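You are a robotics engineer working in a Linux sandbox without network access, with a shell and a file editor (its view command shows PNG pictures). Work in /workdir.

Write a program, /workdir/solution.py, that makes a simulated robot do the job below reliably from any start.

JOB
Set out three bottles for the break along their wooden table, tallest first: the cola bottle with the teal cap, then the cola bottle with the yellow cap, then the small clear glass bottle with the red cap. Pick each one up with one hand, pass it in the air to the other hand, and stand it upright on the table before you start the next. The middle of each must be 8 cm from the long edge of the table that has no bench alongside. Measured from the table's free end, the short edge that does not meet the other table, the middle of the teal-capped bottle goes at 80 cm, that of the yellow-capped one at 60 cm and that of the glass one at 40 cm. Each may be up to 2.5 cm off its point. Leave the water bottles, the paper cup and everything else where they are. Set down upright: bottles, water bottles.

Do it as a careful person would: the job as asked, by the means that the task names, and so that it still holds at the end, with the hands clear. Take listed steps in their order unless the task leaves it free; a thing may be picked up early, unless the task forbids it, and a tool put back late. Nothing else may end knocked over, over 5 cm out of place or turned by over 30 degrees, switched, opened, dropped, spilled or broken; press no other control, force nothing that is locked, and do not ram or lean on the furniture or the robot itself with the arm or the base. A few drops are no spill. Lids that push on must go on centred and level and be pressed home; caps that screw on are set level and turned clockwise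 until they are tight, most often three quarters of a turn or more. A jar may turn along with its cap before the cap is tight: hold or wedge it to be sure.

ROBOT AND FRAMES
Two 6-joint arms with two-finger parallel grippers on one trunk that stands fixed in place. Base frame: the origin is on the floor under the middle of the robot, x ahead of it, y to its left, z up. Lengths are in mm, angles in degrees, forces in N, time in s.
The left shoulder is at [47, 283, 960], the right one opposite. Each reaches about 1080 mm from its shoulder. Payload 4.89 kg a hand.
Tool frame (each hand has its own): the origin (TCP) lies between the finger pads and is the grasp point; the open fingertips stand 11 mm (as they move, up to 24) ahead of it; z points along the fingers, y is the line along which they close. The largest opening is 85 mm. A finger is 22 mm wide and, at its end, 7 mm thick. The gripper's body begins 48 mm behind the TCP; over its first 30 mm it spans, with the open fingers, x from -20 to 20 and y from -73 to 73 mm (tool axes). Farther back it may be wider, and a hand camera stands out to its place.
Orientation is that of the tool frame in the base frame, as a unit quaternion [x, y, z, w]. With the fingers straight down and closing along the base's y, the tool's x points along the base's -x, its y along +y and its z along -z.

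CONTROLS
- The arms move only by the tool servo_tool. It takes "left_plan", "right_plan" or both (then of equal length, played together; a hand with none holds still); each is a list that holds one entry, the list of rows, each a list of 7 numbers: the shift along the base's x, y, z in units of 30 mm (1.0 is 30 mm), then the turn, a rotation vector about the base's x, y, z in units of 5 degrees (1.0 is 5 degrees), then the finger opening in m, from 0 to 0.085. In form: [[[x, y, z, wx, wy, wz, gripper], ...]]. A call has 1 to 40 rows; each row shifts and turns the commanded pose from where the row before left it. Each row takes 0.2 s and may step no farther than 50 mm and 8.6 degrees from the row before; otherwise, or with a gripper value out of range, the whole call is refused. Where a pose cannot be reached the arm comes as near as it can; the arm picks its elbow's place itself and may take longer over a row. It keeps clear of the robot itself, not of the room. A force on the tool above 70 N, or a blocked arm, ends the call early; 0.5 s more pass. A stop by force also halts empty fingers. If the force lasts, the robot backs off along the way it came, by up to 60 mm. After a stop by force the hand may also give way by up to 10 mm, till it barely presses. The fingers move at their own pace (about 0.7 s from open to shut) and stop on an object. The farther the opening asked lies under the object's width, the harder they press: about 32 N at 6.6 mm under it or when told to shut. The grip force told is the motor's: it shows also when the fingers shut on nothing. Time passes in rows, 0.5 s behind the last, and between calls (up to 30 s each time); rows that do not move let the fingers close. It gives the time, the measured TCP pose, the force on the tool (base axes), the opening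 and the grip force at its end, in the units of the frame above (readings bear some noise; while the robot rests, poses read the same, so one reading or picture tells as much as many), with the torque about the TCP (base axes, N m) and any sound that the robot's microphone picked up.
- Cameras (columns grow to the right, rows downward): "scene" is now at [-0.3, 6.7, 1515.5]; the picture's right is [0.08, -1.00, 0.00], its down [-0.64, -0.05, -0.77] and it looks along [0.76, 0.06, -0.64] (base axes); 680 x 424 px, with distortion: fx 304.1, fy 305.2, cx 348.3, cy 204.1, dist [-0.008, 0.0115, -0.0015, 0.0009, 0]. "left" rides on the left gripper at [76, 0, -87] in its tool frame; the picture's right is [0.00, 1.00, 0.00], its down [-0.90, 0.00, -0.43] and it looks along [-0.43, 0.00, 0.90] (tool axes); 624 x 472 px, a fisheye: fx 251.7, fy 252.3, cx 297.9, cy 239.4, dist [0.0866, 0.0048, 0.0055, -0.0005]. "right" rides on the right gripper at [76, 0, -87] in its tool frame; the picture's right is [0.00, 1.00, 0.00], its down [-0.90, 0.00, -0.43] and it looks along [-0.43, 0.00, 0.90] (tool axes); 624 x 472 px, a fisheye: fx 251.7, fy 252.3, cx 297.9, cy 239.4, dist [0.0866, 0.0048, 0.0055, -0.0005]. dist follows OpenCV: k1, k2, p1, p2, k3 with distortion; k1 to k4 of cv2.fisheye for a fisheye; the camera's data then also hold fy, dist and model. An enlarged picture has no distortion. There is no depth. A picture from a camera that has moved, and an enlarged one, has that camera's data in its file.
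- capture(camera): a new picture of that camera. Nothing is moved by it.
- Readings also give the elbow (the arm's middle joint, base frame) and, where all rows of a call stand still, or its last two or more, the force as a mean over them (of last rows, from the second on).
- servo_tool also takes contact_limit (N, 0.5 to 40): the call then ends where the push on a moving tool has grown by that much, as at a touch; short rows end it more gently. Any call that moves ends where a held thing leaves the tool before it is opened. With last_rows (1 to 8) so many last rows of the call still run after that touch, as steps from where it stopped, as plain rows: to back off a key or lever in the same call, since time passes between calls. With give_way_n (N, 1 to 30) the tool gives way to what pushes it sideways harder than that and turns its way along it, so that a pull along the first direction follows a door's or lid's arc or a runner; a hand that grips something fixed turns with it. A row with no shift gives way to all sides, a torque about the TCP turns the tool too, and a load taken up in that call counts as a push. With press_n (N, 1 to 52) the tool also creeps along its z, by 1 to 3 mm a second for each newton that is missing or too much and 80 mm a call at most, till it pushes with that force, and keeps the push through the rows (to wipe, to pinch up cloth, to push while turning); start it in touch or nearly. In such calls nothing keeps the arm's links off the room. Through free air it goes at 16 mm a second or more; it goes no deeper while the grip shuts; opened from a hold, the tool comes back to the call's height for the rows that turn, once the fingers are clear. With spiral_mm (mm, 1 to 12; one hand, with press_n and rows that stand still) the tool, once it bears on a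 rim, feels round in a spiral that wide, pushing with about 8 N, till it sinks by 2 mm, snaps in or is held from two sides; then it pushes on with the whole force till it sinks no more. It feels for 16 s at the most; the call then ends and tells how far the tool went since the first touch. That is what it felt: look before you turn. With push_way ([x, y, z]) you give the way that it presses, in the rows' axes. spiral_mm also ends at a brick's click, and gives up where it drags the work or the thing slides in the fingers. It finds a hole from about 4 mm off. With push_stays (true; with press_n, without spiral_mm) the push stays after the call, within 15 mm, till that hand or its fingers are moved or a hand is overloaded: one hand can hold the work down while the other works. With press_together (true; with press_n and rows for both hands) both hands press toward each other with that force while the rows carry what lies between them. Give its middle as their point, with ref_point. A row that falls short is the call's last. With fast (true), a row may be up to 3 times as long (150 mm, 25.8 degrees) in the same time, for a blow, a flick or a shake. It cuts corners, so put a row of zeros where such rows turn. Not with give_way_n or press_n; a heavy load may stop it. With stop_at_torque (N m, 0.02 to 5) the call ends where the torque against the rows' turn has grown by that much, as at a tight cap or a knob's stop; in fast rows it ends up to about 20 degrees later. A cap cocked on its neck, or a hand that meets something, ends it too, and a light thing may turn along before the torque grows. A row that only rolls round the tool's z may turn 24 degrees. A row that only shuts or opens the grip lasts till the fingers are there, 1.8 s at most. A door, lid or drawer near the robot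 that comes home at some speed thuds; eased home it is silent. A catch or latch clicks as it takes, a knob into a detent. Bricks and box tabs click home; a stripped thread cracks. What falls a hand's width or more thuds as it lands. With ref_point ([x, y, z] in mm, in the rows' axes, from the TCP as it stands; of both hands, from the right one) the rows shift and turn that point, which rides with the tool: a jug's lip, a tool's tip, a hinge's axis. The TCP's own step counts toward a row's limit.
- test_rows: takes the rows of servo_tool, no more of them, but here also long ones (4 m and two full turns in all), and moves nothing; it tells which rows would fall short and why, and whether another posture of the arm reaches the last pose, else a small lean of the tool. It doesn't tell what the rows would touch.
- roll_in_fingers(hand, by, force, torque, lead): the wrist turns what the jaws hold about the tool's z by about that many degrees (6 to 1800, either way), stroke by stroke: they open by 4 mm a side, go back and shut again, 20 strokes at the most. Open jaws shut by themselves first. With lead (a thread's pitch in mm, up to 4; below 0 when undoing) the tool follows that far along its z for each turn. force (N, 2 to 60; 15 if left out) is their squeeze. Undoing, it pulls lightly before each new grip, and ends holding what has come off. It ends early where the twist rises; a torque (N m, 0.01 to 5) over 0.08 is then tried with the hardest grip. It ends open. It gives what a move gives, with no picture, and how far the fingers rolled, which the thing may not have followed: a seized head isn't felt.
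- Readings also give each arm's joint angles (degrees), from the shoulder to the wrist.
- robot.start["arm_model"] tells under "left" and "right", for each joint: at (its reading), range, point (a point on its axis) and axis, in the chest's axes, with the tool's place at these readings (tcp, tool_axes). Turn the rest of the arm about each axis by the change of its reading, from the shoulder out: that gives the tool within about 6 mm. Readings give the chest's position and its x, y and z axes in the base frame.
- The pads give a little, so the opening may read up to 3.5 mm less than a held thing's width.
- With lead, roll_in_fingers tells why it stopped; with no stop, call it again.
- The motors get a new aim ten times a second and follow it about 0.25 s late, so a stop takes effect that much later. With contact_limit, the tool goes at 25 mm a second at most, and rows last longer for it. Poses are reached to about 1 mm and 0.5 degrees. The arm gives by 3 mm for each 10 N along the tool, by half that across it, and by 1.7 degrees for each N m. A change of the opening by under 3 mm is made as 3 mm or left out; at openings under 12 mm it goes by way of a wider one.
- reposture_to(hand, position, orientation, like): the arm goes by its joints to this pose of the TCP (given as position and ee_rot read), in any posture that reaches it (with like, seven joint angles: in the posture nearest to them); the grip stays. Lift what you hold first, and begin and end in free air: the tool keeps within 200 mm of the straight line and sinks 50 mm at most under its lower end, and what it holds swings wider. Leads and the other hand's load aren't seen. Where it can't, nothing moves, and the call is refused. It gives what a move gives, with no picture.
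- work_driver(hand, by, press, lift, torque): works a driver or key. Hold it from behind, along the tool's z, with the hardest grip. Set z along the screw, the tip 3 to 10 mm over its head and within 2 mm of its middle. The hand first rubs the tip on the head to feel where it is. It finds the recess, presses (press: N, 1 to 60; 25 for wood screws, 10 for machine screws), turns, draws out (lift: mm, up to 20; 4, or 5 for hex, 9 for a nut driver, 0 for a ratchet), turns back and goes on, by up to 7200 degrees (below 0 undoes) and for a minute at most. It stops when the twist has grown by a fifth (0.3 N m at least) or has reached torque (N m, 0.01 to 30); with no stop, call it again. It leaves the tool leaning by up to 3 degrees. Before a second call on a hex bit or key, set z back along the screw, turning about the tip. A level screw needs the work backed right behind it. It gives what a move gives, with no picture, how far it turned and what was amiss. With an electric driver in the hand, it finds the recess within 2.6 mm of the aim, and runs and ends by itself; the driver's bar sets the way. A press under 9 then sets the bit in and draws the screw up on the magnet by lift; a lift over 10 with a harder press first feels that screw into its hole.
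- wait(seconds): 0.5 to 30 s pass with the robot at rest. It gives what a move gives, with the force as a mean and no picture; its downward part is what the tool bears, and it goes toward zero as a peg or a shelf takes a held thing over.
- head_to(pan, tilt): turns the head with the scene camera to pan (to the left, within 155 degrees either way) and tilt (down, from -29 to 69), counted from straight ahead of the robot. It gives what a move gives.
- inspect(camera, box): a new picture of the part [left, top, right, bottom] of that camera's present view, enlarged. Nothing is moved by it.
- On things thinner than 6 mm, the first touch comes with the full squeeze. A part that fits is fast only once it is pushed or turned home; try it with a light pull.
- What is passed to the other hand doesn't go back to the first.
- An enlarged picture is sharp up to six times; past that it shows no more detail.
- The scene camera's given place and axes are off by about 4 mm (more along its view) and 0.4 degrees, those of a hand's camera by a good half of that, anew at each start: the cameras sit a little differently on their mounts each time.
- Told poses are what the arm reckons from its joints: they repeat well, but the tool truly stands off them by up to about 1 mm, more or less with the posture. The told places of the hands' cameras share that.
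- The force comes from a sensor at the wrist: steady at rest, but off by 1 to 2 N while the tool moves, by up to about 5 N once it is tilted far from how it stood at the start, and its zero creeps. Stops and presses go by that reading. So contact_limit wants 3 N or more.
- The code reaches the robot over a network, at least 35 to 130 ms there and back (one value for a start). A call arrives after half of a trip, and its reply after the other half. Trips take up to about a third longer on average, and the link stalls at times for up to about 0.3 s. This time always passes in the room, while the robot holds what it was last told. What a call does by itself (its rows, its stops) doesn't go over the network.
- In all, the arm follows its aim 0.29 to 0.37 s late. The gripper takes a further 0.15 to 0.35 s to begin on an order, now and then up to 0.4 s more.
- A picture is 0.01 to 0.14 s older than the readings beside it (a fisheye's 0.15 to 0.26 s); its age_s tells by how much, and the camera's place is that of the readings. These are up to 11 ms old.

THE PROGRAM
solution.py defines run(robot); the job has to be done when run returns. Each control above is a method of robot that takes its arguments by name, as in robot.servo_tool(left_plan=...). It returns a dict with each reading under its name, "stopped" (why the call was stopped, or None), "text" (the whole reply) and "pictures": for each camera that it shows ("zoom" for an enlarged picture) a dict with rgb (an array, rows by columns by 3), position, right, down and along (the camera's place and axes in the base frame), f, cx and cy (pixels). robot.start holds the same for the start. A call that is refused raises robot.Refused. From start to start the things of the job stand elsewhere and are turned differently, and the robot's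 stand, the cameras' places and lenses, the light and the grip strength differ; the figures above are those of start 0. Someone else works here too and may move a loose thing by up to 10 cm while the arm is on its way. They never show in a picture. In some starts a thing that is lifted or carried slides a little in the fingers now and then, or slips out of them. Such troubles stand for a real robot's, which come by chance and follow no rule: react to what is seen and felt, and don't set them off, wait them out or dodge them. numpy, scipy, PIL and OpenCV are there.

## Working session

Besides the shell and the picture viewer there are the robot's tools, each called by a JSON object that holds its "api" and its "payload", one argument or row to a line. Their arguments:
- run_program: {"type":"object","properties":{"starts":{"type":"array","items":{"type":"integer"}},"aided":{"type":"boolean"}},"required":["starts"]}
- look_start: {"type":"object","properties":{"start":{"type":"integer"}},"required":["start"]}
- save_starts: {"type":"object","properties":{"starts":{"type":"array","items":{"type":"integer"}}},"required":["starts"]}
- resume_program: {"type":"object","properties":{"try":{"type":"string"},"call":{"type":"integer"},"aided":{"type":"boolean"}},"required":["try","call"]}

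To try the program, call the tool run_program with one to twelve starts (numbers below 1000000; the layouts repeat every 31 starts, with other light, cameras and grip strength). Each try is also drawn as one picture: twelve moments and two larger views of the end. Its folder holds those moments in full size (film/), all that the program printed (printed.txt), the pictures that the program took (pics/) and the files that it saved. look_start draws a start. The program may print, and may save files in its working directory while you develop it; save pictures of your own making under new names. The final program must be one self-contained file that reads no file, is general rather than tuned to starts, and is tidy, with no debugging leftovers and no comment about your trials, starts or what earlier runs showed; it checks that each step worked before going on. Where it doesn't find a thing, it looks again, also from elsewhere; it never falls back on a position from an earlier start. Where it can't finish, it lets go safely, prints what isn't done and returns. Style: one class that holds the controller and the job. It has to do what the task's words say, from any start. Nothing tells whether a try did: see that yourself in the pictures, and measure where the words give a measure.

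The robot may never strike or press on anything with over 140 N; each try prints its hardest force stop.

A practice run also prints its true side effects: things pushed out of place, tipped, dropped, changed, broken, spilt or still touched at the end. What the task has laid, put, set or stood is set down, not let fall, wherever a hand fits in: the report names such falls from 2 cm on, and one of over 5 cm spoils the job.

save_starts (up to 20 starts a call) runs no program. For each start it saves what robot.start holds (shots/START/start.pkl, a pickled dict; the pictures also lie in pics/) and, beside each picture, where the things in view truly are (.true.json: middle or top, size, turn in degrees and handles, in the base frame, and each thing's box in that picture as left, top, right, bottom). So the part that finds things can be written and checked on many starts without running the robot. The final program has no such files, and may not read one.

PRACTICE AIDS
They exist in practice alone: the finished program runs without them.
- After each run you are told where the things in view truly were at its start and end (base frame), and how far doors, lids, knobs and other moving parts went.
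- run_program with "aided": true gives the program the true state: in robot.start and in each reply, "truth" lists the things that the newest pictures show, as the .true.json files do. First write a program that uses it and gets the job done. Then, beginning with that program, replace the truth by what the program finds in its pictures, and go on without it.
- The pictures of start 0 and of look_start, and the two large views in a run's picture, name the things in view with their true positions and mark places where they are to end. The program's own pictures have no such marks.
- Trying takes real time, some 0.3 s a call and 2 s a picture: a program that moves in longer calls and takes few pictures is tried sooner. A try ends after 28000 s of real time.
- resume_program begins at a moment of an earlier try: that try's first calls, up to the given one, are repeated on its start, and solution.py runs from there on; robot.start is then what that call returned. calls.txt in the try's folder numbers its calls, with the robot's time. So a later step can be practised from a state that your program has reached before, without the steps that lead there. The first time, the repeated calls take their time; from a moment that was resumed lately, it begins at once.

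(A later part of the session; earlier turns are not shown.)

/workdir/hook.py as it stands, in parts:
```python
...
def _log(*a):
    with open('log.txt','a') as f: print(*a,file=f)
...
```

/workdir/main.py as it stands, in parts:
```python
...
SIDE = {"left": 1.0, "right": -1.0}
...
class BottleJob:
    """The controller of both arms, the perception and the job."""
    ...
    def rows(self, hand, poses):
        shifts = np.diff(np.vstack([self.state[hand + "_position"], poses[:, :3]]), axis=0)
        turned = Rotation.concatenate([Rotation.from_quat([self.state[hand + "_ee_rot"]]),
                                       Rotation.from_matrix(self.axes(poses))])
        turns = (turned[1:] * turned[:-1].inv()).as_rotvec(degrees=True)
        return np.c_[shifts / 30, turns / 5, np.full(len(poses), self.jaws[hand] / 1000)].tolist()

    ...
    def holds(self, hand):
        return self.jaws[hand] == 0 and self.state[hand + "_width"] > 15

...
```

```bash
cd /workdir && grep -n "" runs/010_start15/log.txt | sed -n '96,175p' | grep -v "sight.*None" | cut -c1-210 | sed -e 's/np.float64//g' -e 's/t 86[0-9],-23[0-9],0 t0 y 86[0-9],-3[0-9],0 t0//'; cat > stats.py <<'E'
import re,glob,sys,numpy as np,collections
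cd=collections.defaultdict(list); si=collections.defaultdict(list); rooms=collections.defaultdict(list)
for f in sorted(glob.glob(f'runs/{sys.argv[1]}*/log.txt')):
    L=open(f).read().replace('np.float64','').splitlines()
    for i,l in enumerate(L):
        l=l.strip()
        if l.startswith('cap_drop'):
            try: a,r,t=eval(l[9:])
            except Exception: continue
            if r is not None: cd[a[1]].append(r-t)
            if r is None or t>3: print(f,l)
        if l.startswith('sight'):
            n,r=eval(l[6:])
            hover='travel<pick_up' in L[i-1]
            if r: si[n,hover].append([r[0],*r[1]])
            elif hover: print(f,'hover none')
        if l.startswith('route'): rooms['route'].append(eval(l[6:])[2])
        if l.startswith('plan_pass'): rooms['pass'].append(eval(l[10:])[2])
        if l.startswith('plan_pick') and 'route' in L[i+1]: rooms['pick'].append(eval(l[10:])[2])
np.set_printoptions(precision=2,suppress=True,linewidth=200)
for n,v in cd.items(): print('capdrop',n,len(v),np.percentile(v,[0,10,50,90,100]))
for n,v in sorted(si.items()): print('sight',n,len(v),*np.percentile(v,[0,50,100],axis=0).T)
for n,v in rooms.items(): print(n,sorted(v)[:15])
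E
python3 stats.py 010; grep -h find_table\ \( runs/010*/log.txt
```

```text
96:       note_clutter 90
97:       plan_pick (('left', 'glass'), [1014.0, 488.0, 911.0, 4.0, 30.0], 105)
98:       plan_pass (('left', 'glass'), ([862.0, 207.0, 966.0, -67.0, 30.0], [862.0, 207.0, 873.0, 62.0, 20.0]), 30)
99:       plan_pick (('right', 'glass'), [1014.0, 488.0, 911.0, 44.0, 25.0], -232)
100:       plan_pick (('left', 'glass'), [1014.0, 488.0, 911.0, 4.0, 30.0], 105)
101:       route ('left', 1, 82)
102: 65  143.6 travel<pick_up           l [999, 488, 1017, 4, 30] w85.1 F-0.3 |  g 1009,492,0 t0  
103:       sight ('glass', (0.94, [3.0, -1.0]))
104: 67  148.8 pick_up<_run_code        l [1012, 491, 911, 4, 30] w85.1 F-0.4 |  g 1009,492,0 t0  
105:       cap_drop (('left', 'glass'), (-0.8), (0.1))
106: 69  152.2 set_jaws<pick_up         l [1012, 491, 911, 4, 30] w29.6 F-0.2 |  g 1009,492,0 t0  
107: 70  154.6 pick_up<_run_code        l [1012, 490, 965, 4, 30] w29.6 F-4.2 |  g 1010,490,38 t0  
108:       cap_drop (('left', 'glass'), (15.0), (16.4))
109: 72  157.9 lower<let_go             l [1013, 491, 928, 4, 30] w29.6 F-2.8 |  g 1010,491,0 t0 stopped in row 13 (left hand): the force on the tool changed by as much as was aske
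110: 73  160.3 set_jaws<release         l [1012, 490, 928, 4, 30] w36.3 F-0.3 |  g 1010,491,0 t0  
111: 74  162.3 set_jaws<release         l [1012, 490, 927, 4, 30] w85.1 F0.0 |  g 1010,491,0 t0  
112: 75  164.5 release<let_go           l [997, 490, 1033, 4, 30] w85.1 F-0.8 |  g 1010,491,0 t0  
113:       route ('left', 1, 100)
114: 76  167.7 travel<rest              l [600, 599, 1090, 0, 35] w85.1 F-0.6 |  g 1010,491,0 t0  
116:       sight ('teal', (0.97, [6.0, -8.0]))
117:       sight ('yellow', (0.83, [5.0, -3.0]))
118:       sight ('yellow', (0.87, [5.0, -6.0]))
119:       sight ('glass', (0.92, [6.0, -4.0]))
121:       note_clutter 88
122:       plan_pick (('left', 'glass'), [1016.0, 487.0, 911.0, 4.0, 30.0], 103)
123:       plan_pass (('left', 'glass'), ([862.0, 207.0, 966.0, -67.0, 30.0], [862.0, 207.0, 873.0, 62.0, 20.0]), 30)
124:       plan_pick (('right', 'glass'), [1016.0, 487.0, 911.0, 44.0, 25.0], -232)
125:       plan_pick (('left', 'glass'), [1016.0, 487.0, 911.0, 4.0, 30.0], 103)
126:       route ('left', 1, 82)
127: 80  171.8 travel<pick_up           l [1001, 486, 1016, 4, 30] w85.1 F-0.4 |  g 1010,491,0 t0  
128:       sight ('glass', (0.95, [5.0, -1.0]))
129: 82  177.0 pick_up<_run_code        l [1014, 491, 911, 4, 30] w85.1 F-0.2 |  g 1010,491,0 t0  
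130:       cap_drop (('left', 'glass'), (-1.1), (-0.1))
131: 84  179.5 set_jaws<pick_up         l [1014, 491, 911, 4, 30] w29.6 F0.5 |  g 1010,491,0 t0  
132: 85  181.5 pick_up<_run_code        l [1015, 490, 964, 4, 30] w0.0 F-0.3 |  g 1011,490,0 t0 stopped in row 8 (left hand): the held thing left the tool; the commanded pose is no
133: 86  184.1 set_jaws<release         l [1015, 490, 964, 4, 30] w85.1 F-0.5 |  g 1011,490,0 t0  
134: 87  186.3 release<let_go           l [1000, 489, 1068, 4, 30] w85.1 F-0.9 |  g 1011,490,0 t0  
135:       route ('left', 1, 131)
136: 88  189.5 travel<rest              l [600, 600, 1091, 0, 35] w85.1 F-0.9 |  g 1011,490,0 t0  
138:       sight ('teal', (0.96, [6.0, -8.0]))
139:       sight ('yellow', (0.83, [4.0, -3.0]))
140:       sight ('yellow', (0.87, [5.0, -6.0]))
141:       sight ('glass', (0.94, [5.0, -4.0]))
143:       note_clutter 84
144:       plan_pick (('left', 'glass'), [1016.0, 486.0, 911.0, 4.0, 30.0], 103)
145:       plan_pass (('left', 'glass'), ([862.0, 207.0, 966.0, -67.0, 30.0], [862.0, 207.0, 873.0, 62.0, 20.0]), 30)
146:       plan_pick (('right', 'glass'), [1016.0, 486.0, 911.0, 43.0, 25.0], -232)
147:       plan_pick (('left', 'glass'), [1016.0, 486.0, 911.0, 4.0, 30.0], 103)
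148:       route ('left', 1, 82)
149: 92  194.6 travel<pick_up           l [1002, 487, 1016, 4, 30] w85.1 F0.2 |  g 1011,490,0 t0  
150:       sight ('glass', (0.96, [4.0, -0.0]))
151: 94  200.7 pick_up<_run_code        l [1015, 489, 911, 4, 30] w85.1 F-0.3 |  g 1011,490,0 t0  
152:       cap_drop (('left', 'glass'), (-1.2), (-0.3))
153: 96  203.1 set_jaws<pick_up         l [1015, 489, 911, 4, 30] w29.6 F0.2 |  g 1011,490,0 t0  
154: 97  205.4 pick_up<_run_code        l [1016, 490, 966, 4, 30] w29.6 F-3.8 |  g 1012,491,55 t1  
155:       cap_drop (('left', 'glass'), (-2.2), (0.0))
156:       plan_pass (('left', 'glass'), ([862.0, 207.0, 966.0, -67.0, 30.0], [862.0, 207.0, 873.0, 62.0, 20.0]), 30)
157:       route ('left', 1, 96)
158: 99  212.4 travel<hand_over         l [861, 206, 966, -67, 30] w29.6 F-4.4 |  g 861,211,55 t1  
159:       cap_drop (('left', 'glass'), (-1.4), (0.3))
160:       route ('right', 3, 34)
161:101  218.9 travel<hand_over         r [821, 127, 873, 62, 20] w85.1 F0.6 |  g 861,210,55 t1  
162:       cap_drop (('left', 'glass'), (-1.8), (-0.4))
163:103  223.5 hand_over<_run_code      r [861, 206, 873, 62, 20] w85.1 F0.5 |  g 861,210,55 t1  
164:       cap_drop (('left', 'glass'), (-1.9), (-0.4))
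165:105  225.6 set_jaws<hand_over       r [861, 206, 873, 62, 20] w53.6 F0.9 |  g 862,210,55 t1  
166:106  228.0 set_jaws<release         l [861, 207, 966, -67, 30] w37.4 F-0.5 |  g 863,210,54 t1  
167:107  230.0 set_jaws<release         l [862, 207, 966, -67, 30] w85.1 F-0.5 |  g 863,210,54 t1  
168:108  232.2 release<hand_over        l [856, 220, 1070, -67, 30] w85.1 F-0.7 |  g 863,210,54 t1  
169:       route ('right', 1, 60)
170:109  236.7 travel<stand             r [862, 168, 873, 25, 20] w53.6 F-0.2 |  g 866,170,55 t1  
171:110  240.8 lower<stand              r [862, 168, 818, 25, 20] w53.6 F0.5 |  g 867,170,0 t1 stopped in row 18 (right hand): the force on the tool changed by as much as was asked
172:111  243.2 set_jaws<release         r [861, 168, 818, 25, 20] w60.7 F0.4 |  g 867,169,0 t0  
173:112  245.2 set_jaws<release         r [861, 168, 818, 25, 20] w84.7 F0.3 |  g 867,169,0 t0  
174:113  248.1 release<stand            r [780, 131, 832, 25, 20] w84.7 F-0.1 |  g 867,169,0 t0  
175:       route ('left', 1, 129)
runs/010_start15/log.txt cap_drop (('left', 'glass'), (15.0), (16.4))
capdrop teal 60 [-4.1 -3.2 -1.7  1.5  2.3]
capdrop yellow 60 [-3.7  -2.92 -0.7   2.02  3.2 ]
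capdrop glass 63 [-2.9  -2.16  0.2   2.88  4.2 ]
sight ('glass', False) 51 [0.77 0.91 0.94] [-2.  2.  6.] [-5. -1.  3.]
sight ('glass', True) 14 [0.87 0.94 0.96] [-5. -1.  5.] [-2. -0.  3.]
sight ('teal', False) 60 [0.92 0.96 0.97] [-2.  5.  8.] [-9. -2.  4.]
sight ('teal', True) 12 [0.87 0.95 0.96] [-4.  0.  6.] [-4.   0.5  3. ]
sight ('yellow', False) 84 [0.83 0.89 0.97] [-3.  3.  6.] [-6.  -1.5  4. ]
sight ('yellow', True) 12 [0.9  0.96 0.97] [-5. -2.  4.] [-3.  0.  3.]
pass [18, 18, 18, 18, 25, 25, 26, 26, 26, 26, 27, 27, 28, 28, 29]
pick [42, 43, 44, 44, 46, 48, 52, 52, 57, 59, 59, 66, 67, 89, 103]
route [22, 23, 25, 26, 26, 28, 31, 31, 31, 32, 33, 33, 34, 34, 34]
       find_table (array([783.9, 664.1]), array([ 1.   , -0.006]))
       find_table (array([779.7, 614. ]), array([1.   , 0.004]))
       find_table (array([784. , 567.6]), array([ 1.   , -0.006]))
       find_table (array([777.9, 620.3]), array([1.   , 0.005]))
       find_table (array([727.6, 618.9]), array([1.   , 0.001]))
       find_table (array([779.5, 565.2]), array([ 1.   , -0.002]))
       find_table (array([777.8, 620.4]), array([1.   , 0.006]))
       find_table (array([780.4, 569.3]), array([1.   , 0.001]))
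       find_table (array([732.4, 571.8]), array([ 1.   , -0.002]))
       find_table (array([778.8, 668.9]), array([1.   , 0.001]))
       find_table (array([781.1, 620.8]), array([1.   , 0.001]))
       find_table (array([779.8, 565.4]), array([ 1.   , -0.002]))
```

View /workdir/runs/010_start15/film.png

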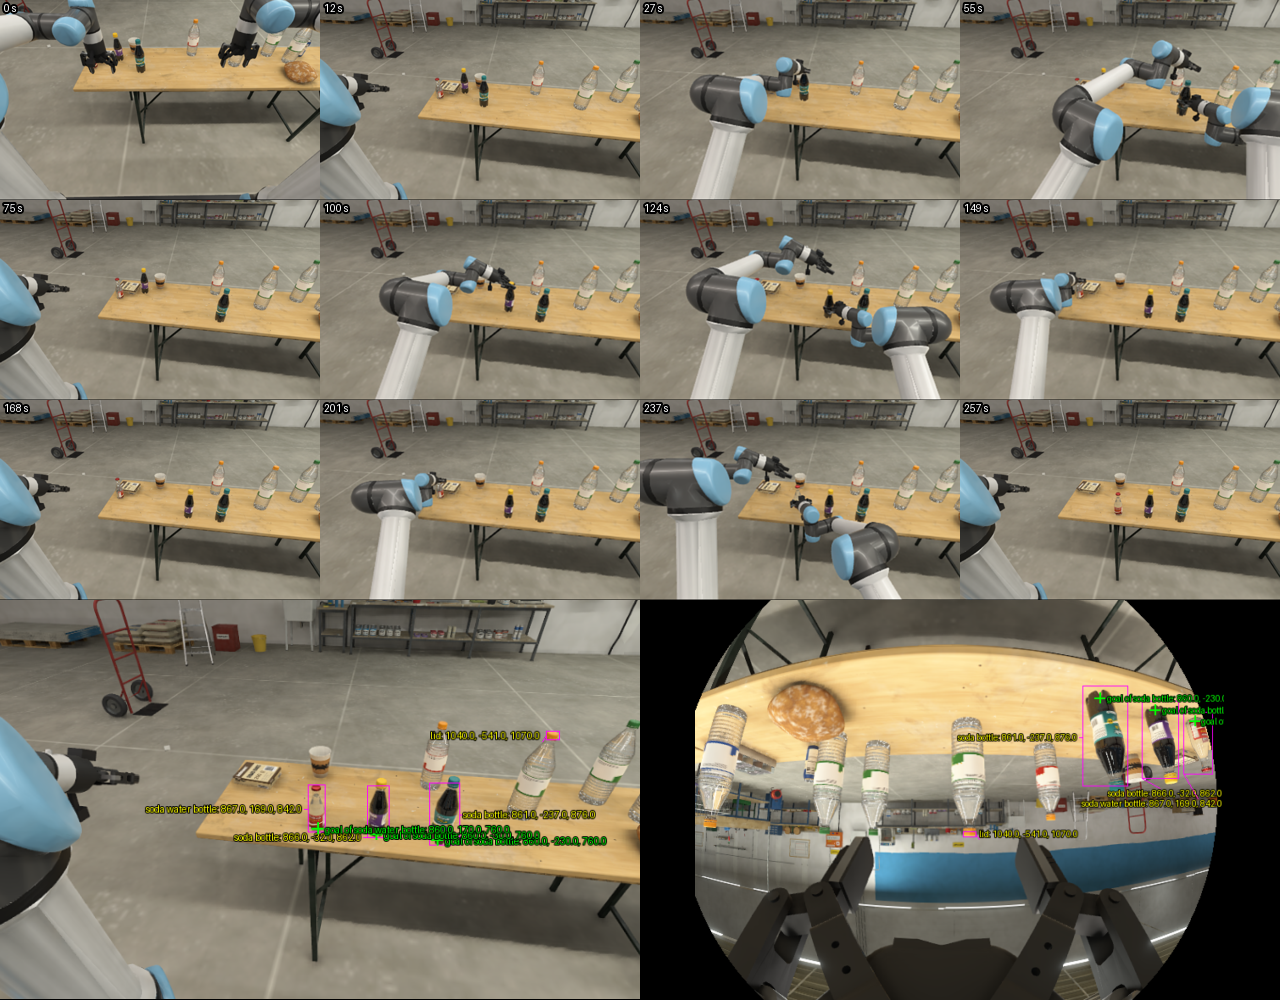

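```bash
cd /workdir && cat > fault.py <<'E'


# ---- development: injected drops
_inner=BottleJob.call
_PLAN={'teal':['carry'],'yellow':['taker'],'glass':['carry']}
_orig_set=BottleJob.set_out
def _set(self,name):
    self._cur=name; return _orig_set(self,name)
BottleJob.set_out=_set
def _faulty(self,control,**kw):
    f=_sys._getframe(1); names=[]
    while f: names.append(f.f_code.co_name); f=f.f_back
    todo=_PLAN.get(getattr(self,'_cur',None),[])
    if control=='servo_tool' and todo and 'travel' in names:
        h=[h for h in SIDE if h+'_plan' in kw][0]
        kind='carry' if 'hand_over' in names else 'taker' if 'stand' in names else None
        if self.holds(h) and kind==todo[0]:
            todo.pop(0); rows=kw[h+'_plan'][0]
            if len(rows)<6: rows+= [[0.]*6+[0.]for _ in range(6)]
            k=max(len(rows)//2-2,0)
            for r in rows[k:k+3]: r[6]=(self.state[h+'_width']+7)/1000
            _log('      INJECT',self._cur,kind)
    return _inner(self,control,**kw)
BottleJob.call=_faulty
E
cat main.py hook.py fault.py > solution.py
```

```text
(no output)
```

{"api": "run_program", "payload": {
  "starts": [36,37,38,39,40,41],
  "aided": true
}}

```text
start 36: the program ran to its end; ended at 248 s after 119 calls; force stops 0; side effects: drink was dropped, not set down; drink was dropped, not set down; soda bottle was let fall 5 cm into its place; soda water bottle was let fall 5 cm into its place; picture: runs/011_start36/film.png
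truly, at the start (base frame, mm): soda bottle middle [877.0, -98.0, 876.0], turned 173.0 degrees; far break table top [980.0, -430.0, 760.0], turned 0.0 degrees; soda bottle middle [961.0, 150.0, 862.0], turned 171.0 degrees; soda water bottle middle [868.0, 248.0, 842.0], turned -102.0 degrees; lid middle [877.0, -98.0, 988.0], turned 173.0 degrees; lid middle [961.0, 150.0, 960.0], turned 171.0 degrees
truly, at the end (base frame, mm): soda bottle middle [813.0, -131.0, 876.0], turned 101.0 degrees; far break table top [980.0, -430.0, 760.0], turned 0.0 degrees; soda bottle middle [816.0, 66.0, 862.0], turned 170.0 degrees; soda water bottle middle [811.0, 270.0, 842.0], turned 153.0 degrees; lid middle [990.0, -673.0, 1070.0], turned 0.0 degrees; large water bottle middle [990.0, -673.0, 916.0], turned 0.0 degrees; round loaf middle [844.0, -839.0, 799.0]
teal bottle: the bottle slid in the fingers
glass bottle: the bottle slid in the fingers
All three bottles are set out.

start 37: the program ran to its end; ended at 246 s after 119 calls; force stops 0; side effects: none; picture: runs/011_start37/film.png
truly, at the start (base frame, mm): soda bottle middle [825.0, 32.0, 876.0], turned 86.0 degrees; far break table top [980.0, -530.0, 760.0], turned 0.0 degrees; soda bottle middle [1039.0, 164.0, 862.0], turned -126.0 degrees; soda water bottle middle [896.0, 359.0, 842.0], turned 106.0 degrees; lid middle [825.0, 32.0, 988.0], turned 86.0 degrees
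truly, at the end (base frame, mm): soda bottle middle [811.0, -235.0, 876.0], turned 2.0 degrees; far break table top [980.0, -530.0, 760.0], turned 0.0 degrees; soda bottle middle [816.0, -42.0, 862.0], turned 174.0 degrees; soda water bottle middle [815.0, 167.0, 842.0], turned -18.0 degrees; lid middle [990.0, -577.0, 1070.0], turned 0.0 degrees; lid middle [811.0, -235.0, 988.0], turned 2.0 degrees; large water bottle middle [990.0, -577.0, 916.0], turned 0.0 degrees
teal bottle: the bottle slid in the fingers
glass bottle: the bottle slid in the fingers
All three bottles are set out.

start 38: the program ran to its end; ended at 258 s after 119 calls; force stops 0; side effects: none; picture: runs/011_start38/film.png
truly, at the start (base frame, mm): soda bottle middle [950.0, 251.0, 876.0], turned -105.0 degrees; far break table top [1030.0, -480.0, 760.0], turned 0.0 degrees; soda bottle middle [1001.0, 352.0, 862.0], turned 10.0 degrees; soda water bottle middle [955.0, 499.0, 842.0], turned 146.0 degrees; lid middle [950.0, 251.0, 988.0], turned -105.0 degrees; lid middle [1001.0, 352.0, 960.0], turned 10.0 degrees
truly, at the end (base frame, mm): soda bottle middle [862.0, -182.0, 876.0], turned 174.0 degrees; far break table top [1030.0, -480.0, 760.0], turned 0.0 degrees; soda bottle middle [860.0, 10.0, 862.0], turned -68.0 degrees; soda water bottle middle [858.0, 219.0, 842.0], turned 11.0 degrees
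teal bottle: the bottle slid in the fingers
glass bottle: the bottle slid in the fingers
All three bottles are set out.

start 39: the program ran to its end; ended at 251 s after 119 calls; force stops 0; side effects: none; picture: runs/011_start39/film.png
truly, at the start (base frame, mm): soda bottle middle [1045.0, 151.0, 876.0], turned 95.0 degrees; far break table top [1030.0, -480.0, 760.0], turned 0.0 degrees; soda bottle middle [1085.0, 288.0, 862.0], turned -24.0 degrees; soda water bottle middle [815.0, 385.0, 842.0], turned -5.0 degrees
truly, at the end (base frame, mm): soda bottle middle [867.0, -189.0, 876.0], turned 17.0 degrees; far break table top [1030.0, -480.0, 760.0], turned 0.0 degrees; soda bottle middle [862.0, 11.0, 862.0], turned -116.0 degrees; soda water bottle middle [865.0, 213.0, 842.0], turned -128.0 degrees
teal bottle: the bottle slid in the fingers
glass bottle: the bottle slid in the fingers
All three bottles are set out.

start 40: the program ran to its end; ended at 200 s after 111 calls; force stops 0; side effects: drink tipped; picture: runs/011_start40/film.png
truly, at the start (base frame, mm): soda bottle middle [916.0, 85.0, 876.0], turned -162.0 degrees; far break table top [1030.0, -530.0, 760.0], turned 0.0 degrees; soda bottle middle [1071.0, 155.0, 862.0], turned 49.0 degrees; soda water bottle middle [975.0, 265.0, 842.0], turned 109.0 degrees; lid middle [916.0, 85.0, 988.0], turned -162.0 degrees
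truly, at the end (base frame, mm): far break table top [1030.0, -530.0, 760.0], turned 0.0 degrees; soda bottle middle [1071.0, 155.0, 862.0], turned 49.0 degrees; soda water bottle middle [975.0, 265.0, 842.0], turned 109.0 degrees; lid middle [1040.0, -590.0, 1070.0], turned 0.0 degrees
teal bottle: the bottle slid in the fingers
teal bottle: it is not seen standing on the table
teal bottle: it is not seen standing on the table
teal bottle: it is not seen standing on the table
teal bottle: it is not seen standing on the table
teal bottle: it is not seen standing on the table
Stopped: the teal bottle could not be set out
Not set out: teal, yellow, glass.

start 41: the program ran to its end; ended at 207 s after 111 calls; force stops 0; side effects: drink tipped; picture: runs/011_start41/film.png
truly, at the start (base frame, mm): soda bottle middle [979.0, 198.0, 876.0], turned -140.0 degrees; far break table top [1080.0, -530.0, 760.0], turned 0.0 degrees; soda bottle middle [1109.0, 227.0, 862.0], turned 61.0 degrees; soda water bottle middle [1040.0, 464.0, 842.0], turned 41.0 degrees
truly, at the end (base frame, mm): soda bottle middle [1082.0, -9.0, 793.0], turned -90.0 degrees; far break table top [1080.0, -530.0, 760.0], turned 0.0 degrees; soda bottle middle [1109.0, 227.0, 862.0], turned 61.0 degrees; soda water bottle middle [1040.0, 464.0, 842.0], turned 41.0 degrees
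teal bottle: the bottle slid in the fingers
teal bottle: it is not seen standing on the table
teal bottle: it is not seen standing on the table
teal bottle: it is not seen standing on the table
teal bottle: it is not seen standing on the table
teal bottle: it is not seen standing on the table
Stopped: the teal bottle could not be set out
Not set out: teal, yellow, glass.
```

```bash
cd /workdir && for s in 36 37 40 41; do echo == $s; grep -A9 INJECT runs/011_start$s/log.txt | grep -v "sight\|plan_\|route" | sed -e 's/np.float64//g' | cut -c1-190 | head -24; done
```

```text
== 36
      INJECT teal carry
 18   31.7 _faulty<travel           l [812, -131, 1036, -76, 30] w0.0 F0.7 | t 853,-112,0 t0 y 961,150,0 t0 g 868,248,0 t0  
 19   33.8 _faulty<set_jaws         l [812, -131, 1036, -76, 30] w85.1 F0.5 | t 853,-112,0 t0 y 961,150,0 t0 g 868,248,0 t0  
 20   36.0 _faulty<release          l [808, -116, 1141, -76, 30] w85.1 F-0.3 | t 853,-112,0 t0 y 961,150,0 t0 g 868,248,0 t0  
 21   40.7 _faulty<travel           l [599, 600, 1089, 0, 35] w85.1 F1.8 | t 853,-112,0 t0 y 961,150,0 t0 g 868,248,0 t0  
--
      INJECT yellow taker
 69  142.1 _faulty<travel           r [812, 68, 904, 21, 19] w49.5 F2.8 | t 813,-131,0 t0 y 816,70,-1 t2 g 868,248,0 t0  
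 70  143.3 _faulty<lower            r [812, 68, 904, 21, 19] w49.5 F0.0 | t 813,-131,0 t0 y 816,70,-1 t2 g 868,248,0 t0 stopped in row 3 (right hand): the force on the tool changed by as muc
 71  145.7 _faulty<set_jaws         r [812, 68, 904, 21, 20] w56.3 F-1.0 | t 813,-131,0 t0 y 816,66,0 t0 g 868,248,0 t0  
 72  147.6 _faulty<set_jaws         r [812, 68, 904, 21, 20] w85.1 F-0.9 | t 813,-131,0 t0 y 816,66,0 t0 g 868,248,0 t0  
 73  149.5 _faulty<release          r [728, 37, 919, 21, 20] w85.1 F-1.0 | t 813,-131,0 t0 y 816,66,0 t0 g 868,248,0 t0  
 74  153.4 _faulty<travel           l [600, 600, 1090, 0, 35] w85.1 F1.8 | t 813,-131,0 t0 y 816,66,0 t0 g 868,248,0 t0  
 75  157.8 _faulty<travel           r [599, -600, 1090, 0, 35] w85.1 F-0.7 | t 813,-131,0 t0 y 816,66,0 t0 g 868,248,0 t0  
--
      INJECT glass carry
 86  176.4 _faulty<travel           l [814, 309, 967, -60, 30] w0.0 F1.2 | t 813,-131,0 t0 y 816,66,0 t0 g 844,273,0 t0  
 87  178.7 _faulty<set_jaws         l [814, 309, 967, -60, 30] w85.1 F1.1 | t 813,-131,0 t0 y 816,66,0 t0 g 844,273,0 t0  
 88  180.9 _faulty<release          l [806, 322, 1071, -60, 30] w85.1 F0.5 | t 813,-131,0 t0 y 816,66,0 t0 g 844,273,0 t0  
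 89  183.6 _faulty<travel           l [601, 600, 1090, 0, 35] w85.1 F1.5 | t 813,-131,0 t0 y 816,66,0 t0 g 844,273,0 t0  
== 37
      INJECT teal carry
 18   31.8 _faulty<travel           l [810, -234, 1035, -89, 30] w0.0 F-3.4 | t 819,-90,0 t0 y 1039,164,0 t0 g 896,359,0 t0  
 19   33.9 _faulty<set_jaws         l [810, -234, 1036, -89, 30] w85.1 F-3.7 | t 819,-90,0 t0 y 1039,164,0 t0 g 896,359,0 t0  
 20   36.0 _faulty<release          l [810, -219, 1141, -89, 30] w85.1 F-4.0 | t 819,-90,0 t0 y 1039,164,0 t0 g 896,359,0 t0  
 21   41.4 _faulty<travel           l [599, 599, 1090, 0, 35] w85.1 F0.6 | t 819,-90,0 t0 y 1039,164,0 t0 g 896,359,0 t0  
--
      INJECT yellow taker
 69  143.6 _faulty<travel           r [811, -35, 904, 39, 20] w48.5 F7.8 | t 811,-235,0 t0 y 813,-36,-1 t4 g 896,359,0 t0  
 70  144.8 _faulty<lower            r [811, -35, 904, 39, 20] w48.5 F4.6 | t 811,-235,0 t0 y 813,-36,-1 t4 g 896,359,0 t0 stopped in row 3 (right hand): the force on the tool changed by as m
 71  147.1 _faulty<set_jaws         r [811, -35, 904, 39, 20] w55.9 F3.2 | t 811,-235,0 t0 y 814,-39,-1 t2 g 896,359,0 t0  
 72  149.1 _faulty<set_jaws         r [811, -34, 904, 39, 20] w85.1 F3.3 | t 811,-235,0 t0 y 816,-42,0 t0 g 896,359,0 t0  
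 73  151.0 _faulty<release          r [741, -92, 919, 39, 20] w85.1 F3.1 | t 811,-235,0 t0 y 816,-42,0 t0 g 896,359,0 t0  
 74  155.4 _faulty<travel           l [600, 601, 1090, 0, 35] w85.1 F0.7 | t 811,-235,0 t0 y 816,-42,0 t0 g 896,359,0 t0  
 75  159.2 _faulty<travel           r [600, -600, 1090, 0, 35] w85.1 F1.1 | t 811,-235,0 t0 y 816,-42,0 t0 g 896,359,0 t0  
--
      INJECT glass carry
 86  178.2 _faulty<travel           l [811, 206, 966, -68, 30] w0.0 F-3.2 | t 811,-235,0 t0 y 816,-42,0 t0 g 861,296,0 t0  
 87  180.6 _faulty<set_jaws         l [811, 206, 966, -68, 30] w85.1 F-3.1 | t 811,-235,0 t0 y 816,-42,0 t0 g 861,296,0 t0  
 88  182.7 _faulty<release          l [806, 220, 1071, -68, 30] w85.1 F-3.5 | t 811,-235,0 t0 y 816,-42,0 t0 g 861,296,0 t0  
 89  185.8 _faulty<travel           l [600, 600, 1090, 0, 35] w85.1 F0.4 | t 811,-235,0 t0 y 816,-42,0 t0 g 861,296,0 t0  
== 40
      INJECT teal carry
 18   34.5 _faulty<travel           l [859, -233, 1036, -67, 30] w0.0 F-1.8 | t 303,-625,-772 t90 y 1071,155,0 t0 g 975,265,0 t0  ['heard: thud, thud, thud, thud']
 19   36.8 _faulty<set_jaws         l [859, -233, 1036, -67, 30] w85.1 F-1.9 | t 350,-671,-773 t90 y 1071,155,0 t0 g 975,265,0 t0  
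 20   39.0 _faulty<release          l [854, -219, 1141, -67, 30] w85.1 F-2.1 | t 350,-671,-773 t90 y 1071,155,0 t0 g 975,265,0 t0  
 21   44.3 _faulty<travel           l [600, 599, 1090, 0, 35] w85.1 F0.5 | t 350,-671,-773 t90 y 1071,155,0 t0 g 975,265,0 t0  
== 41
      INJECT teal carry
 18   35.5 _faulty<travel           l [904, -232, 1036, -38, 30] w0.0 F1.8 | t 1082,-9,-12 t90 y 1109,227,0 t0 g 1040,464,0 t0  ['heard: thud']
 19   37.7 _faulty<set_jaws         l [904, -232, 1036, -38, 30] w85.1 F1.6 | t 1082,-9,-12 t90 y 1109,227,0 t0 g 1040,464,0 t0  
 20   39.8 _faulty<release          l [892, -222, 1141, -38, 30] w85.1 F1.0 | t 1082,-9,-12 t90 y 1109,227,0 t0 g 1040,464,0 t0  
 21   45.0 _faulty<travel           l [599, 600, 1090, 0, 35] w85.1 F0.4 | t 1082,-9,-12 t90 y 1109,227,0 t0 g 1040,464,0 t0  
```

View /workdir/runs/011_start41/film.png

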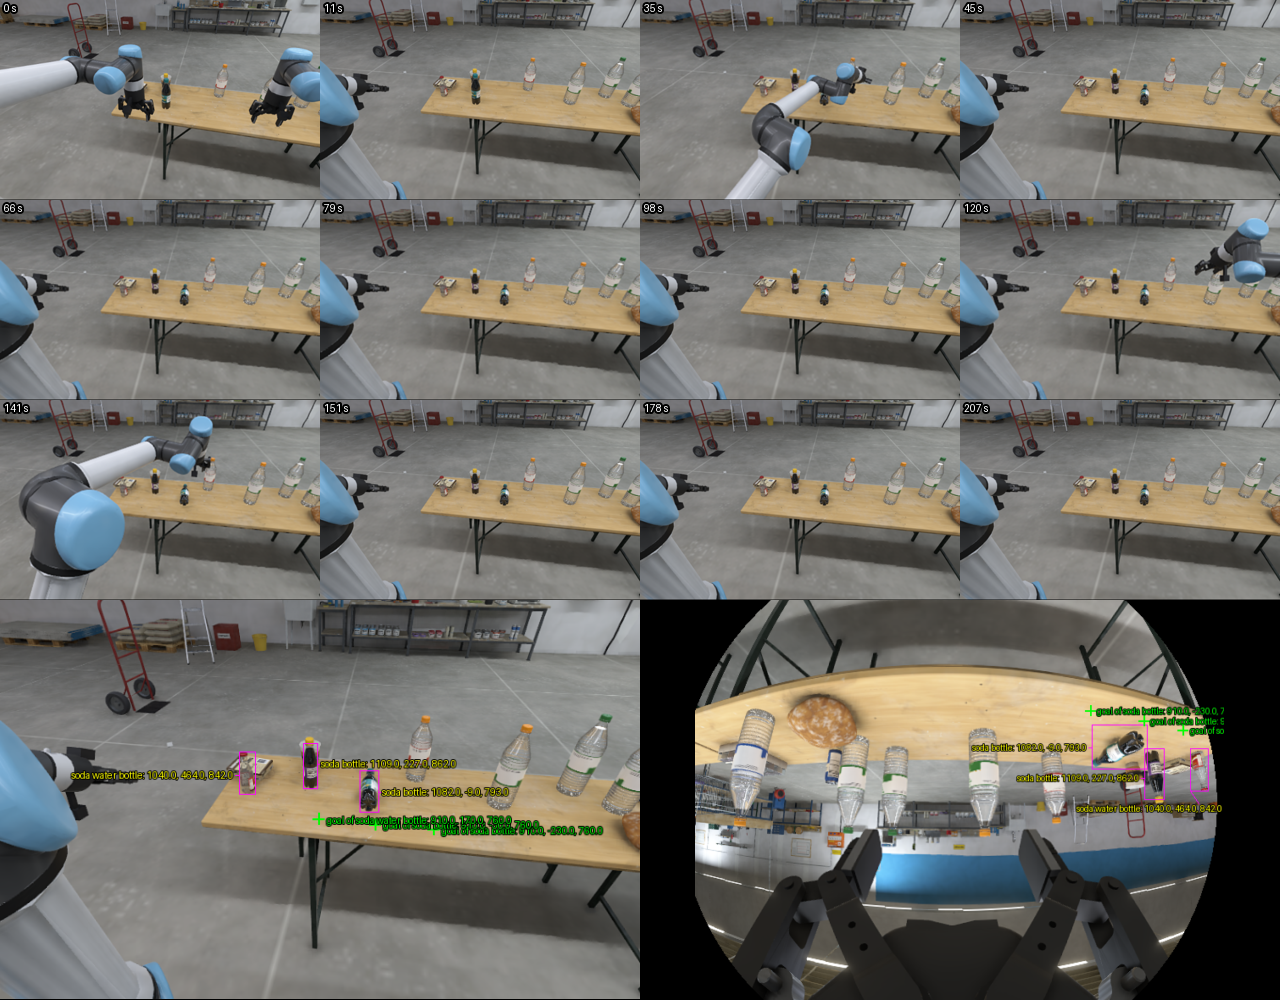

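```bash
cd /workdir && cat main.py hook.py > solution.py
```

```text
(no output)
```

{"api": "run_program", "payload": {
  "starts": [42,43,44,45,46,47,48,49,50,51,62,63],
  "aided": true
}}

```text
start 42: the program ran to its end; ended at 181 s after 91 calls; force stops 0; side effects: none; picture: runs/012_start42/film.png
truly, at the start (base frame, mm): soda bottle middle [947.0, -120.0, 876.0], turned 31.0 degrees; far break table top [1030.0, -530.0, 760.0], turned 0.0 degrees; soda bottle middle [1051.0, 128.0, 862.0], turned 113.0 degrees; soda water bottle middle [880.0, 181.0, 842.0], turned 26.0 degrees; lid middle [947.0, -120.0, 988.0], turned 31.0 degrees
truly, at the end (base frame, mm): soda bottle middle [864.0, -232.0, 876.0], turned -9.0 degrees; far break table top [1030.0, -530.0, 760.0], turned 0.0 degrees; soda bottle middle [863.0, -30.0, 862.0], turned 73.0 degrees; soda water bottle middle [862.0, 167.0, 842.0], turned -61.0 degrees; lid middle [1040.0, -693.0, 1070.0], turned 0.0 degrees
All three bottles are set out.

start 43: the program ran to its end; ended at 190 s after 91 calls; force stops 0; side effects: none; picture: runs/012_start43/film.png
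truly, at the start (base frame, mm): soda bottle middle [850.0, 163.0, 876.0], turned -34.0 degrees; far break table top [980.0, -530.0, 760.0], turned 0.0 degrees; soda bottle middle [1009.0, 252.0, 862.0], turned 52.0 degrees; soda water bottle middle [849.0, 421.0, 842.0], turned 2.0 degrees
truly, at the end (base frame, mm): soda bottle middle [812.0, -236.0, 876.0], turned -77.0 degrees; far break table top [980.0, -530.0, 760.0], turned 0.0 degrees; soda bottle middle [812.0, -34.0, 862.0], turned -21.0 degrees; soda water bottle middle [811.0, 165.0, 842.0], turned -104.0 degrees; lid middle [990.0, -500.0, 1070.0], turned 0.0 degrees; lid middle [812.0, -236.0, 988.0], turned -77.0 degrees; large water bottle middle [990.0, -500.0, 916.0], turned 0.0 degrees
All three bottles are set out.

start 44: the program ran to its end; ended at 193 s after 91 calls; force stops 0; side effects: none; picture: runs/012_start44/film.png
truly, at the start (base frame, mm): soda bottle middle [946.0, 178.0, 876.0], turned 95.0 degrees; far break table top [1030.0, -430.0, 760.0], turned 0.0 degrees; soda bottle middle [1048.0, 391.0, 862.0], turned -90.0 degrees; soda water bottle middle [917.0, 492.0, 842.0], turned 60.0 degrees; lid middle [946.0, 178.0, 988.0], turned 95.0 degrees
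truly, at the end (base frame, mm): soda bottle middle [860.0, -130.0, 876.0], turned 24.0 degrees; far break table top [1030.0, -430.0, 760.0], turned 0.0 degrees; soda bottle middle [861.0, 69.0, 862.0], turned -148.0 degrees; soda water bottle middle [859.0, 270.0, 842.0], turned 45.0 degrees
All three bottles are set out.

start 45: the program ran to its end; ended at 205 s after 91 calls; force stops 0; side effects: none; picture: runs/012_start45/film.png
truly, at the start (base frame, mm): soda bottle middle [882.0, 104.0, 876.0], turned 134.0 degrees; far break table top [1030.0, -480.0, 760.0], turned 0.0 degrees; soda bottle middle [1086.0, 256.0, 862.0], turned 104.0 degrees; soda water bottle middle [955.0, 316.0, 842.0], turned 77.0 degrees; lid middle [882.0, 104.0, 988.0], turned 134.0 degrees
truly, at the end (base frame, mm): soda bottle middle [868.0, -185.0, 876.0], turned 86.0 degrees; far break table top [1030.0, -480.0, 760.0], turned 0.0 degrees; soda bottle middle [865.0, 17.0, 862.0], turned 14.0 degrees; soda water bottle middle [865.0, 216.0, 842.0], turned -18.0 degrees; lid middle [1040.0, -564.0, 1070.0], turned 0.0 degrees
All three bottles are set out.

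start 46: the program ran to its end; ended at 199 s after 91 calls; force stops 0; side effects: none; picture: runs/012_start46/film.png
truly, at the start (base frame, mm): soda bottle middle [963.0, 145.0, 876.0], turned -84.0 degrees; far break table top [1030.0, -530.0, 760.0], turned 0.0 degrees; soda bottle middle [1107.0, 318.0, 862.0], turned -52.0 degrees; soda water bottle middle [1009.0, 492.0, 842.0], turned 12.0 degrees; lid middle [963.0, 145.0, 988.0], turned -84.0 degrees
truly, at the end (base frame, mm): soda bottle middle [859.0, -237.0, 876.0], turned -134.0 degrees; far break table top [1030.0, -530.0, 760.0], turned 0.0 degrees; soda bottle middle [860.0, -35.0, 862.0], turned -126.0 degrees; soda water bottle middle [863.0, 164.0, 842.0], turned -97.0 degrees; lid middle [1040.0, -541.0, 1070.0], turned 0.0 degrees
All three bottles are set out.

start 47: the program ran to its end; ended at 64 s after 46 calls; force stops 0; side effects: none; picture: runs/012_start47/film.png
truly, at the start (base frame, mm): soda bottle middle [931.0, 216.0, 876.0], turned 72.0 degrees; far break table top [1030.0, -480.0, 760.0], turned 0.0 degrees; soda bottle middle [989.0, 331.0, 862.0], turned -21.0 degrees; soda water bottle middle [940.0, 441.0, 842.0], turned -157.0 degrees; lid middle [931.0, 216.0, 988.0], turned 72.0 degrees
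truly, at the end (base frame, mm): soda bottle middle [931.0, 216.0, 876.0], turned 72.0 degrees; far break table top [1030.0, -480.0, 760.0], turned 0.0 degrees; soda bottle middle [989.0, 331.0, 862.0], turned -21.0 degrees; soda water bottle middle [940.0, 441.0, 842.0], turned -157.0 degrees
teal bottle: the bottle is not where it was seen
teal bottle: the bottle is not where it was seen
teal bottle: the bottle is not where it was seen
teal bottle: the bottle is not where it was seen
teal bottle: the bottle is not where it was seen
teal bottle: the bottle is not where it was seen
Stopped: the teal bottle could not be set out
Not set out: teal, yellow, glass.

start 48: the program ran to its end; ended at 193 s after 91 calls; force stops 0; side effects: none; picture: runs/012_start48/film.png
truly, at the start (base frame, mm): soda bottle middle [776.0, 67.0, 876.0], turned 87.0 degrees; far break table top [980.0, -480.0, 760.0], turned 0.0 degrees; soda bottle middle [1007.0, 184.0, 862.0], turned -156.0 degrees; soda water bottle middle [801.0, 343.0, 842.0], turned -119.0 degrees; lid middle [776.0, 67.0, 988.0], turned 88.0 degrees; lid middle [1007.0, 184.0, 960.0], turned -156.0 degrees; lid middle [990.0, -534.0, 1070.0], turned 0.0 degrees
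truly, at the end (base frame, mm): soda bottle middle [809.0, -180.0, 876.0], turned 23.0 degrees; far break table top [980.0, -480.0, 760.0], turned 0.0 degrees; soda bottle middle [811.0, 20.0, 862.0], turned 138.0 degrees; soda water bottle middle [813.0, 219.0, 842.0], turned 140.0 degrees; lid middle [990.0, -534.0, 1070.0], turned 0.0 degrees; large water bottle middle [990.0, -534.0, 916.0], turned 0.0 degrees
All three bottles are set out.

start 49: the program ran to its end; ended at 195 s after 91 calls; force stops 0; side effects: none; picture: runs/012_start49/film.png
truly, at the start (base frame, mm): soda bottle middle [939.0, 70.0, 876.0], turned 49.0 degrees; far break table top [1030.0, -530.0, 760.0], turned 0.0 degrees; soda bottle middle [1059.0, 214.0, 862.0], turned -79.0 degrees; soda water bottle middle [860.0, 288.0, 842.0], turned 45.0 degrees; lid middle [939.0, 70.0, 988.0], turned 49.0 degrees
truly, at the end (base frame, mm): soda bottle middle [867.0, -234.0, 876.0], turned 8.0 degrees; far break table top [1030.0, -530.0, 760.0], turned 0.0 degrees; soda bottle middle [865.0, -31.0, 862.0], turned -150.0 degrees; soda water bottle middle [864.0, 168.0, 842.0], turned -50.0 degrees; lid middle [1040.0, -551.0, 1070.0], turned 0.0 degrees
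All three bottles are set out.

start 50: the program ran to its end; ended at 226 s after 106 calls; force stops 0; side effects: none; picture: runs/012_start50/film.png
truly, at the start (base frame, mm): soda bottle middle [1044.0, 147.0, 876.0], turned 59.0 degrees; far break table top [1030.0, -480.0, 760.0], turned 0.0 degrees; soda bottle middle [1090.0, 333.0, 862.0], turned -26.0 degrees; soda water bottle middle [926.0, 453.0, 842.0], turned -57.0 degrees
truly, at the end (base frame, mm): soda bottle middle [860.0, -182.0, 876.0], turned -2.0 degrees; far break table top [1030.0, -480.0, 760.0], turned 0.0 degrees; soda bottle middle [860.0, 19.0, 862.0], turned -85.0 degrees; soda water bottle middle [858.0, 220.0, 842.0], turned -160.0 degrees
glass bottle: the bottle slid in the fingers
All three bottles are set out.

start 51: the program ran to its end; ended at 192 s after 91 calls; force stops 0; side effects: none; picture: runs/012_start51/film.png
truly, at the start (base frame, mm): soda bottle middle [876.0, 145.0, 876.0], turned -167.0 degrees; far break table top [1030.0, -530.0, 760.0], turned 0.0 degrees; soda bottle middle [1093.0, 277.0, 862.0], turned 129.0 degrees; soda water bottle middle [876.0, 478.0, 842.0], turned 136.0 degrees; lid middle [876.0, 145.0, 988.0], turned -167.0 degrees
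truly, at the end (base frame, mm): soda bottle middle [863.0, -234.0, 876.0], turned 144.0 degrees; far break table top [1030.0, -530.0, 760.0], turned 0.0 degrees; soda bottle middle [860.0, -33.0, 862.0], turned 46.0 degrees; soda water bottle middle [859.0, 167.0, 842.0], turned 28.0 degrees
All three bottles are set out.

start 62: the program ran to its end; ended at 187 s after 91 calls; force stops 0; side effects: none; picture: runs/012_start62/film.png
truly, at the start (base frame, mm): soda bottle middle [887.0, -44.0, 876.0], turned 65.0 degrees; far break table top [980.0, -530.0, 760.0], turned 0.0 degrees; soda bottle middle [1049.0, 34.0, 862.0], turned -28.0 degrees; soda water bottle middle [948.0, 308.0, 842.0], turned 59.0 degrees; lid middle [887.0, -44.0, 988.0], turned 66.0 degrees; lid middle [1049.0, 34.0, 960.0], turned -28.0 degrees; lid middle [1130.0, -439.0, 1024.0], turned 20.0 degrees
truly, at the end (base frame, mm): soda bottle middle [813.0, -236.0, 876.0], turned 21.0 degrees; far break table top [980.0, -530.0, 760.0], turned 0.0 degrees; soda bottle middle [808.0, -35.0, 862.0], turned -90.0 degrees; soda water bottle middle [809.0, 166.0, 842.0], turned -37.0 degrees; lid middle [990.0, -739.0, 1070.0], turned 0.0 degrees; lid middle [813.0, -236.0, 988.0], turned 21.0 degrees
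All three bottles are set out.

start 63: the program ran to its end; ended at 189 s after 91 calls; force stops 0; side effects: none; picture: runs/012_start63/film.png
truly, at the start (base frame, mm): soda bottle middle [926.0, 140.0, 876.0], turned 173.0 degrees; far break table top [1030.0, -430.0, 760.0], turned 0.0 degrees; soda bottle middle [1027.0, 399.0, 862.0], turned -90.0 degrees; soda water bottle middle [905.0, 565.0, 842.0], turned -1.0 degrees; lid middle [926.0, 140.0, 988.0], turned 173.0 degrees; lid middle [1027.0, 399.0, 960.0], turned -90.0 degrees
truly, at the end (base frame, mm): soda bottle middle [860.0, -131.0, 876.0], turned 116.0 degrees; far break table top [1030.0, -430.0, 760.0], turned 0.0 degrees; soda bottle middle [864.0, 70.0, 862.0], turned -119.0 degrees; soda water bottle middle [863.0, 271.0, 842.0], turned -20.0 degrees
All three bottles are set out.
```

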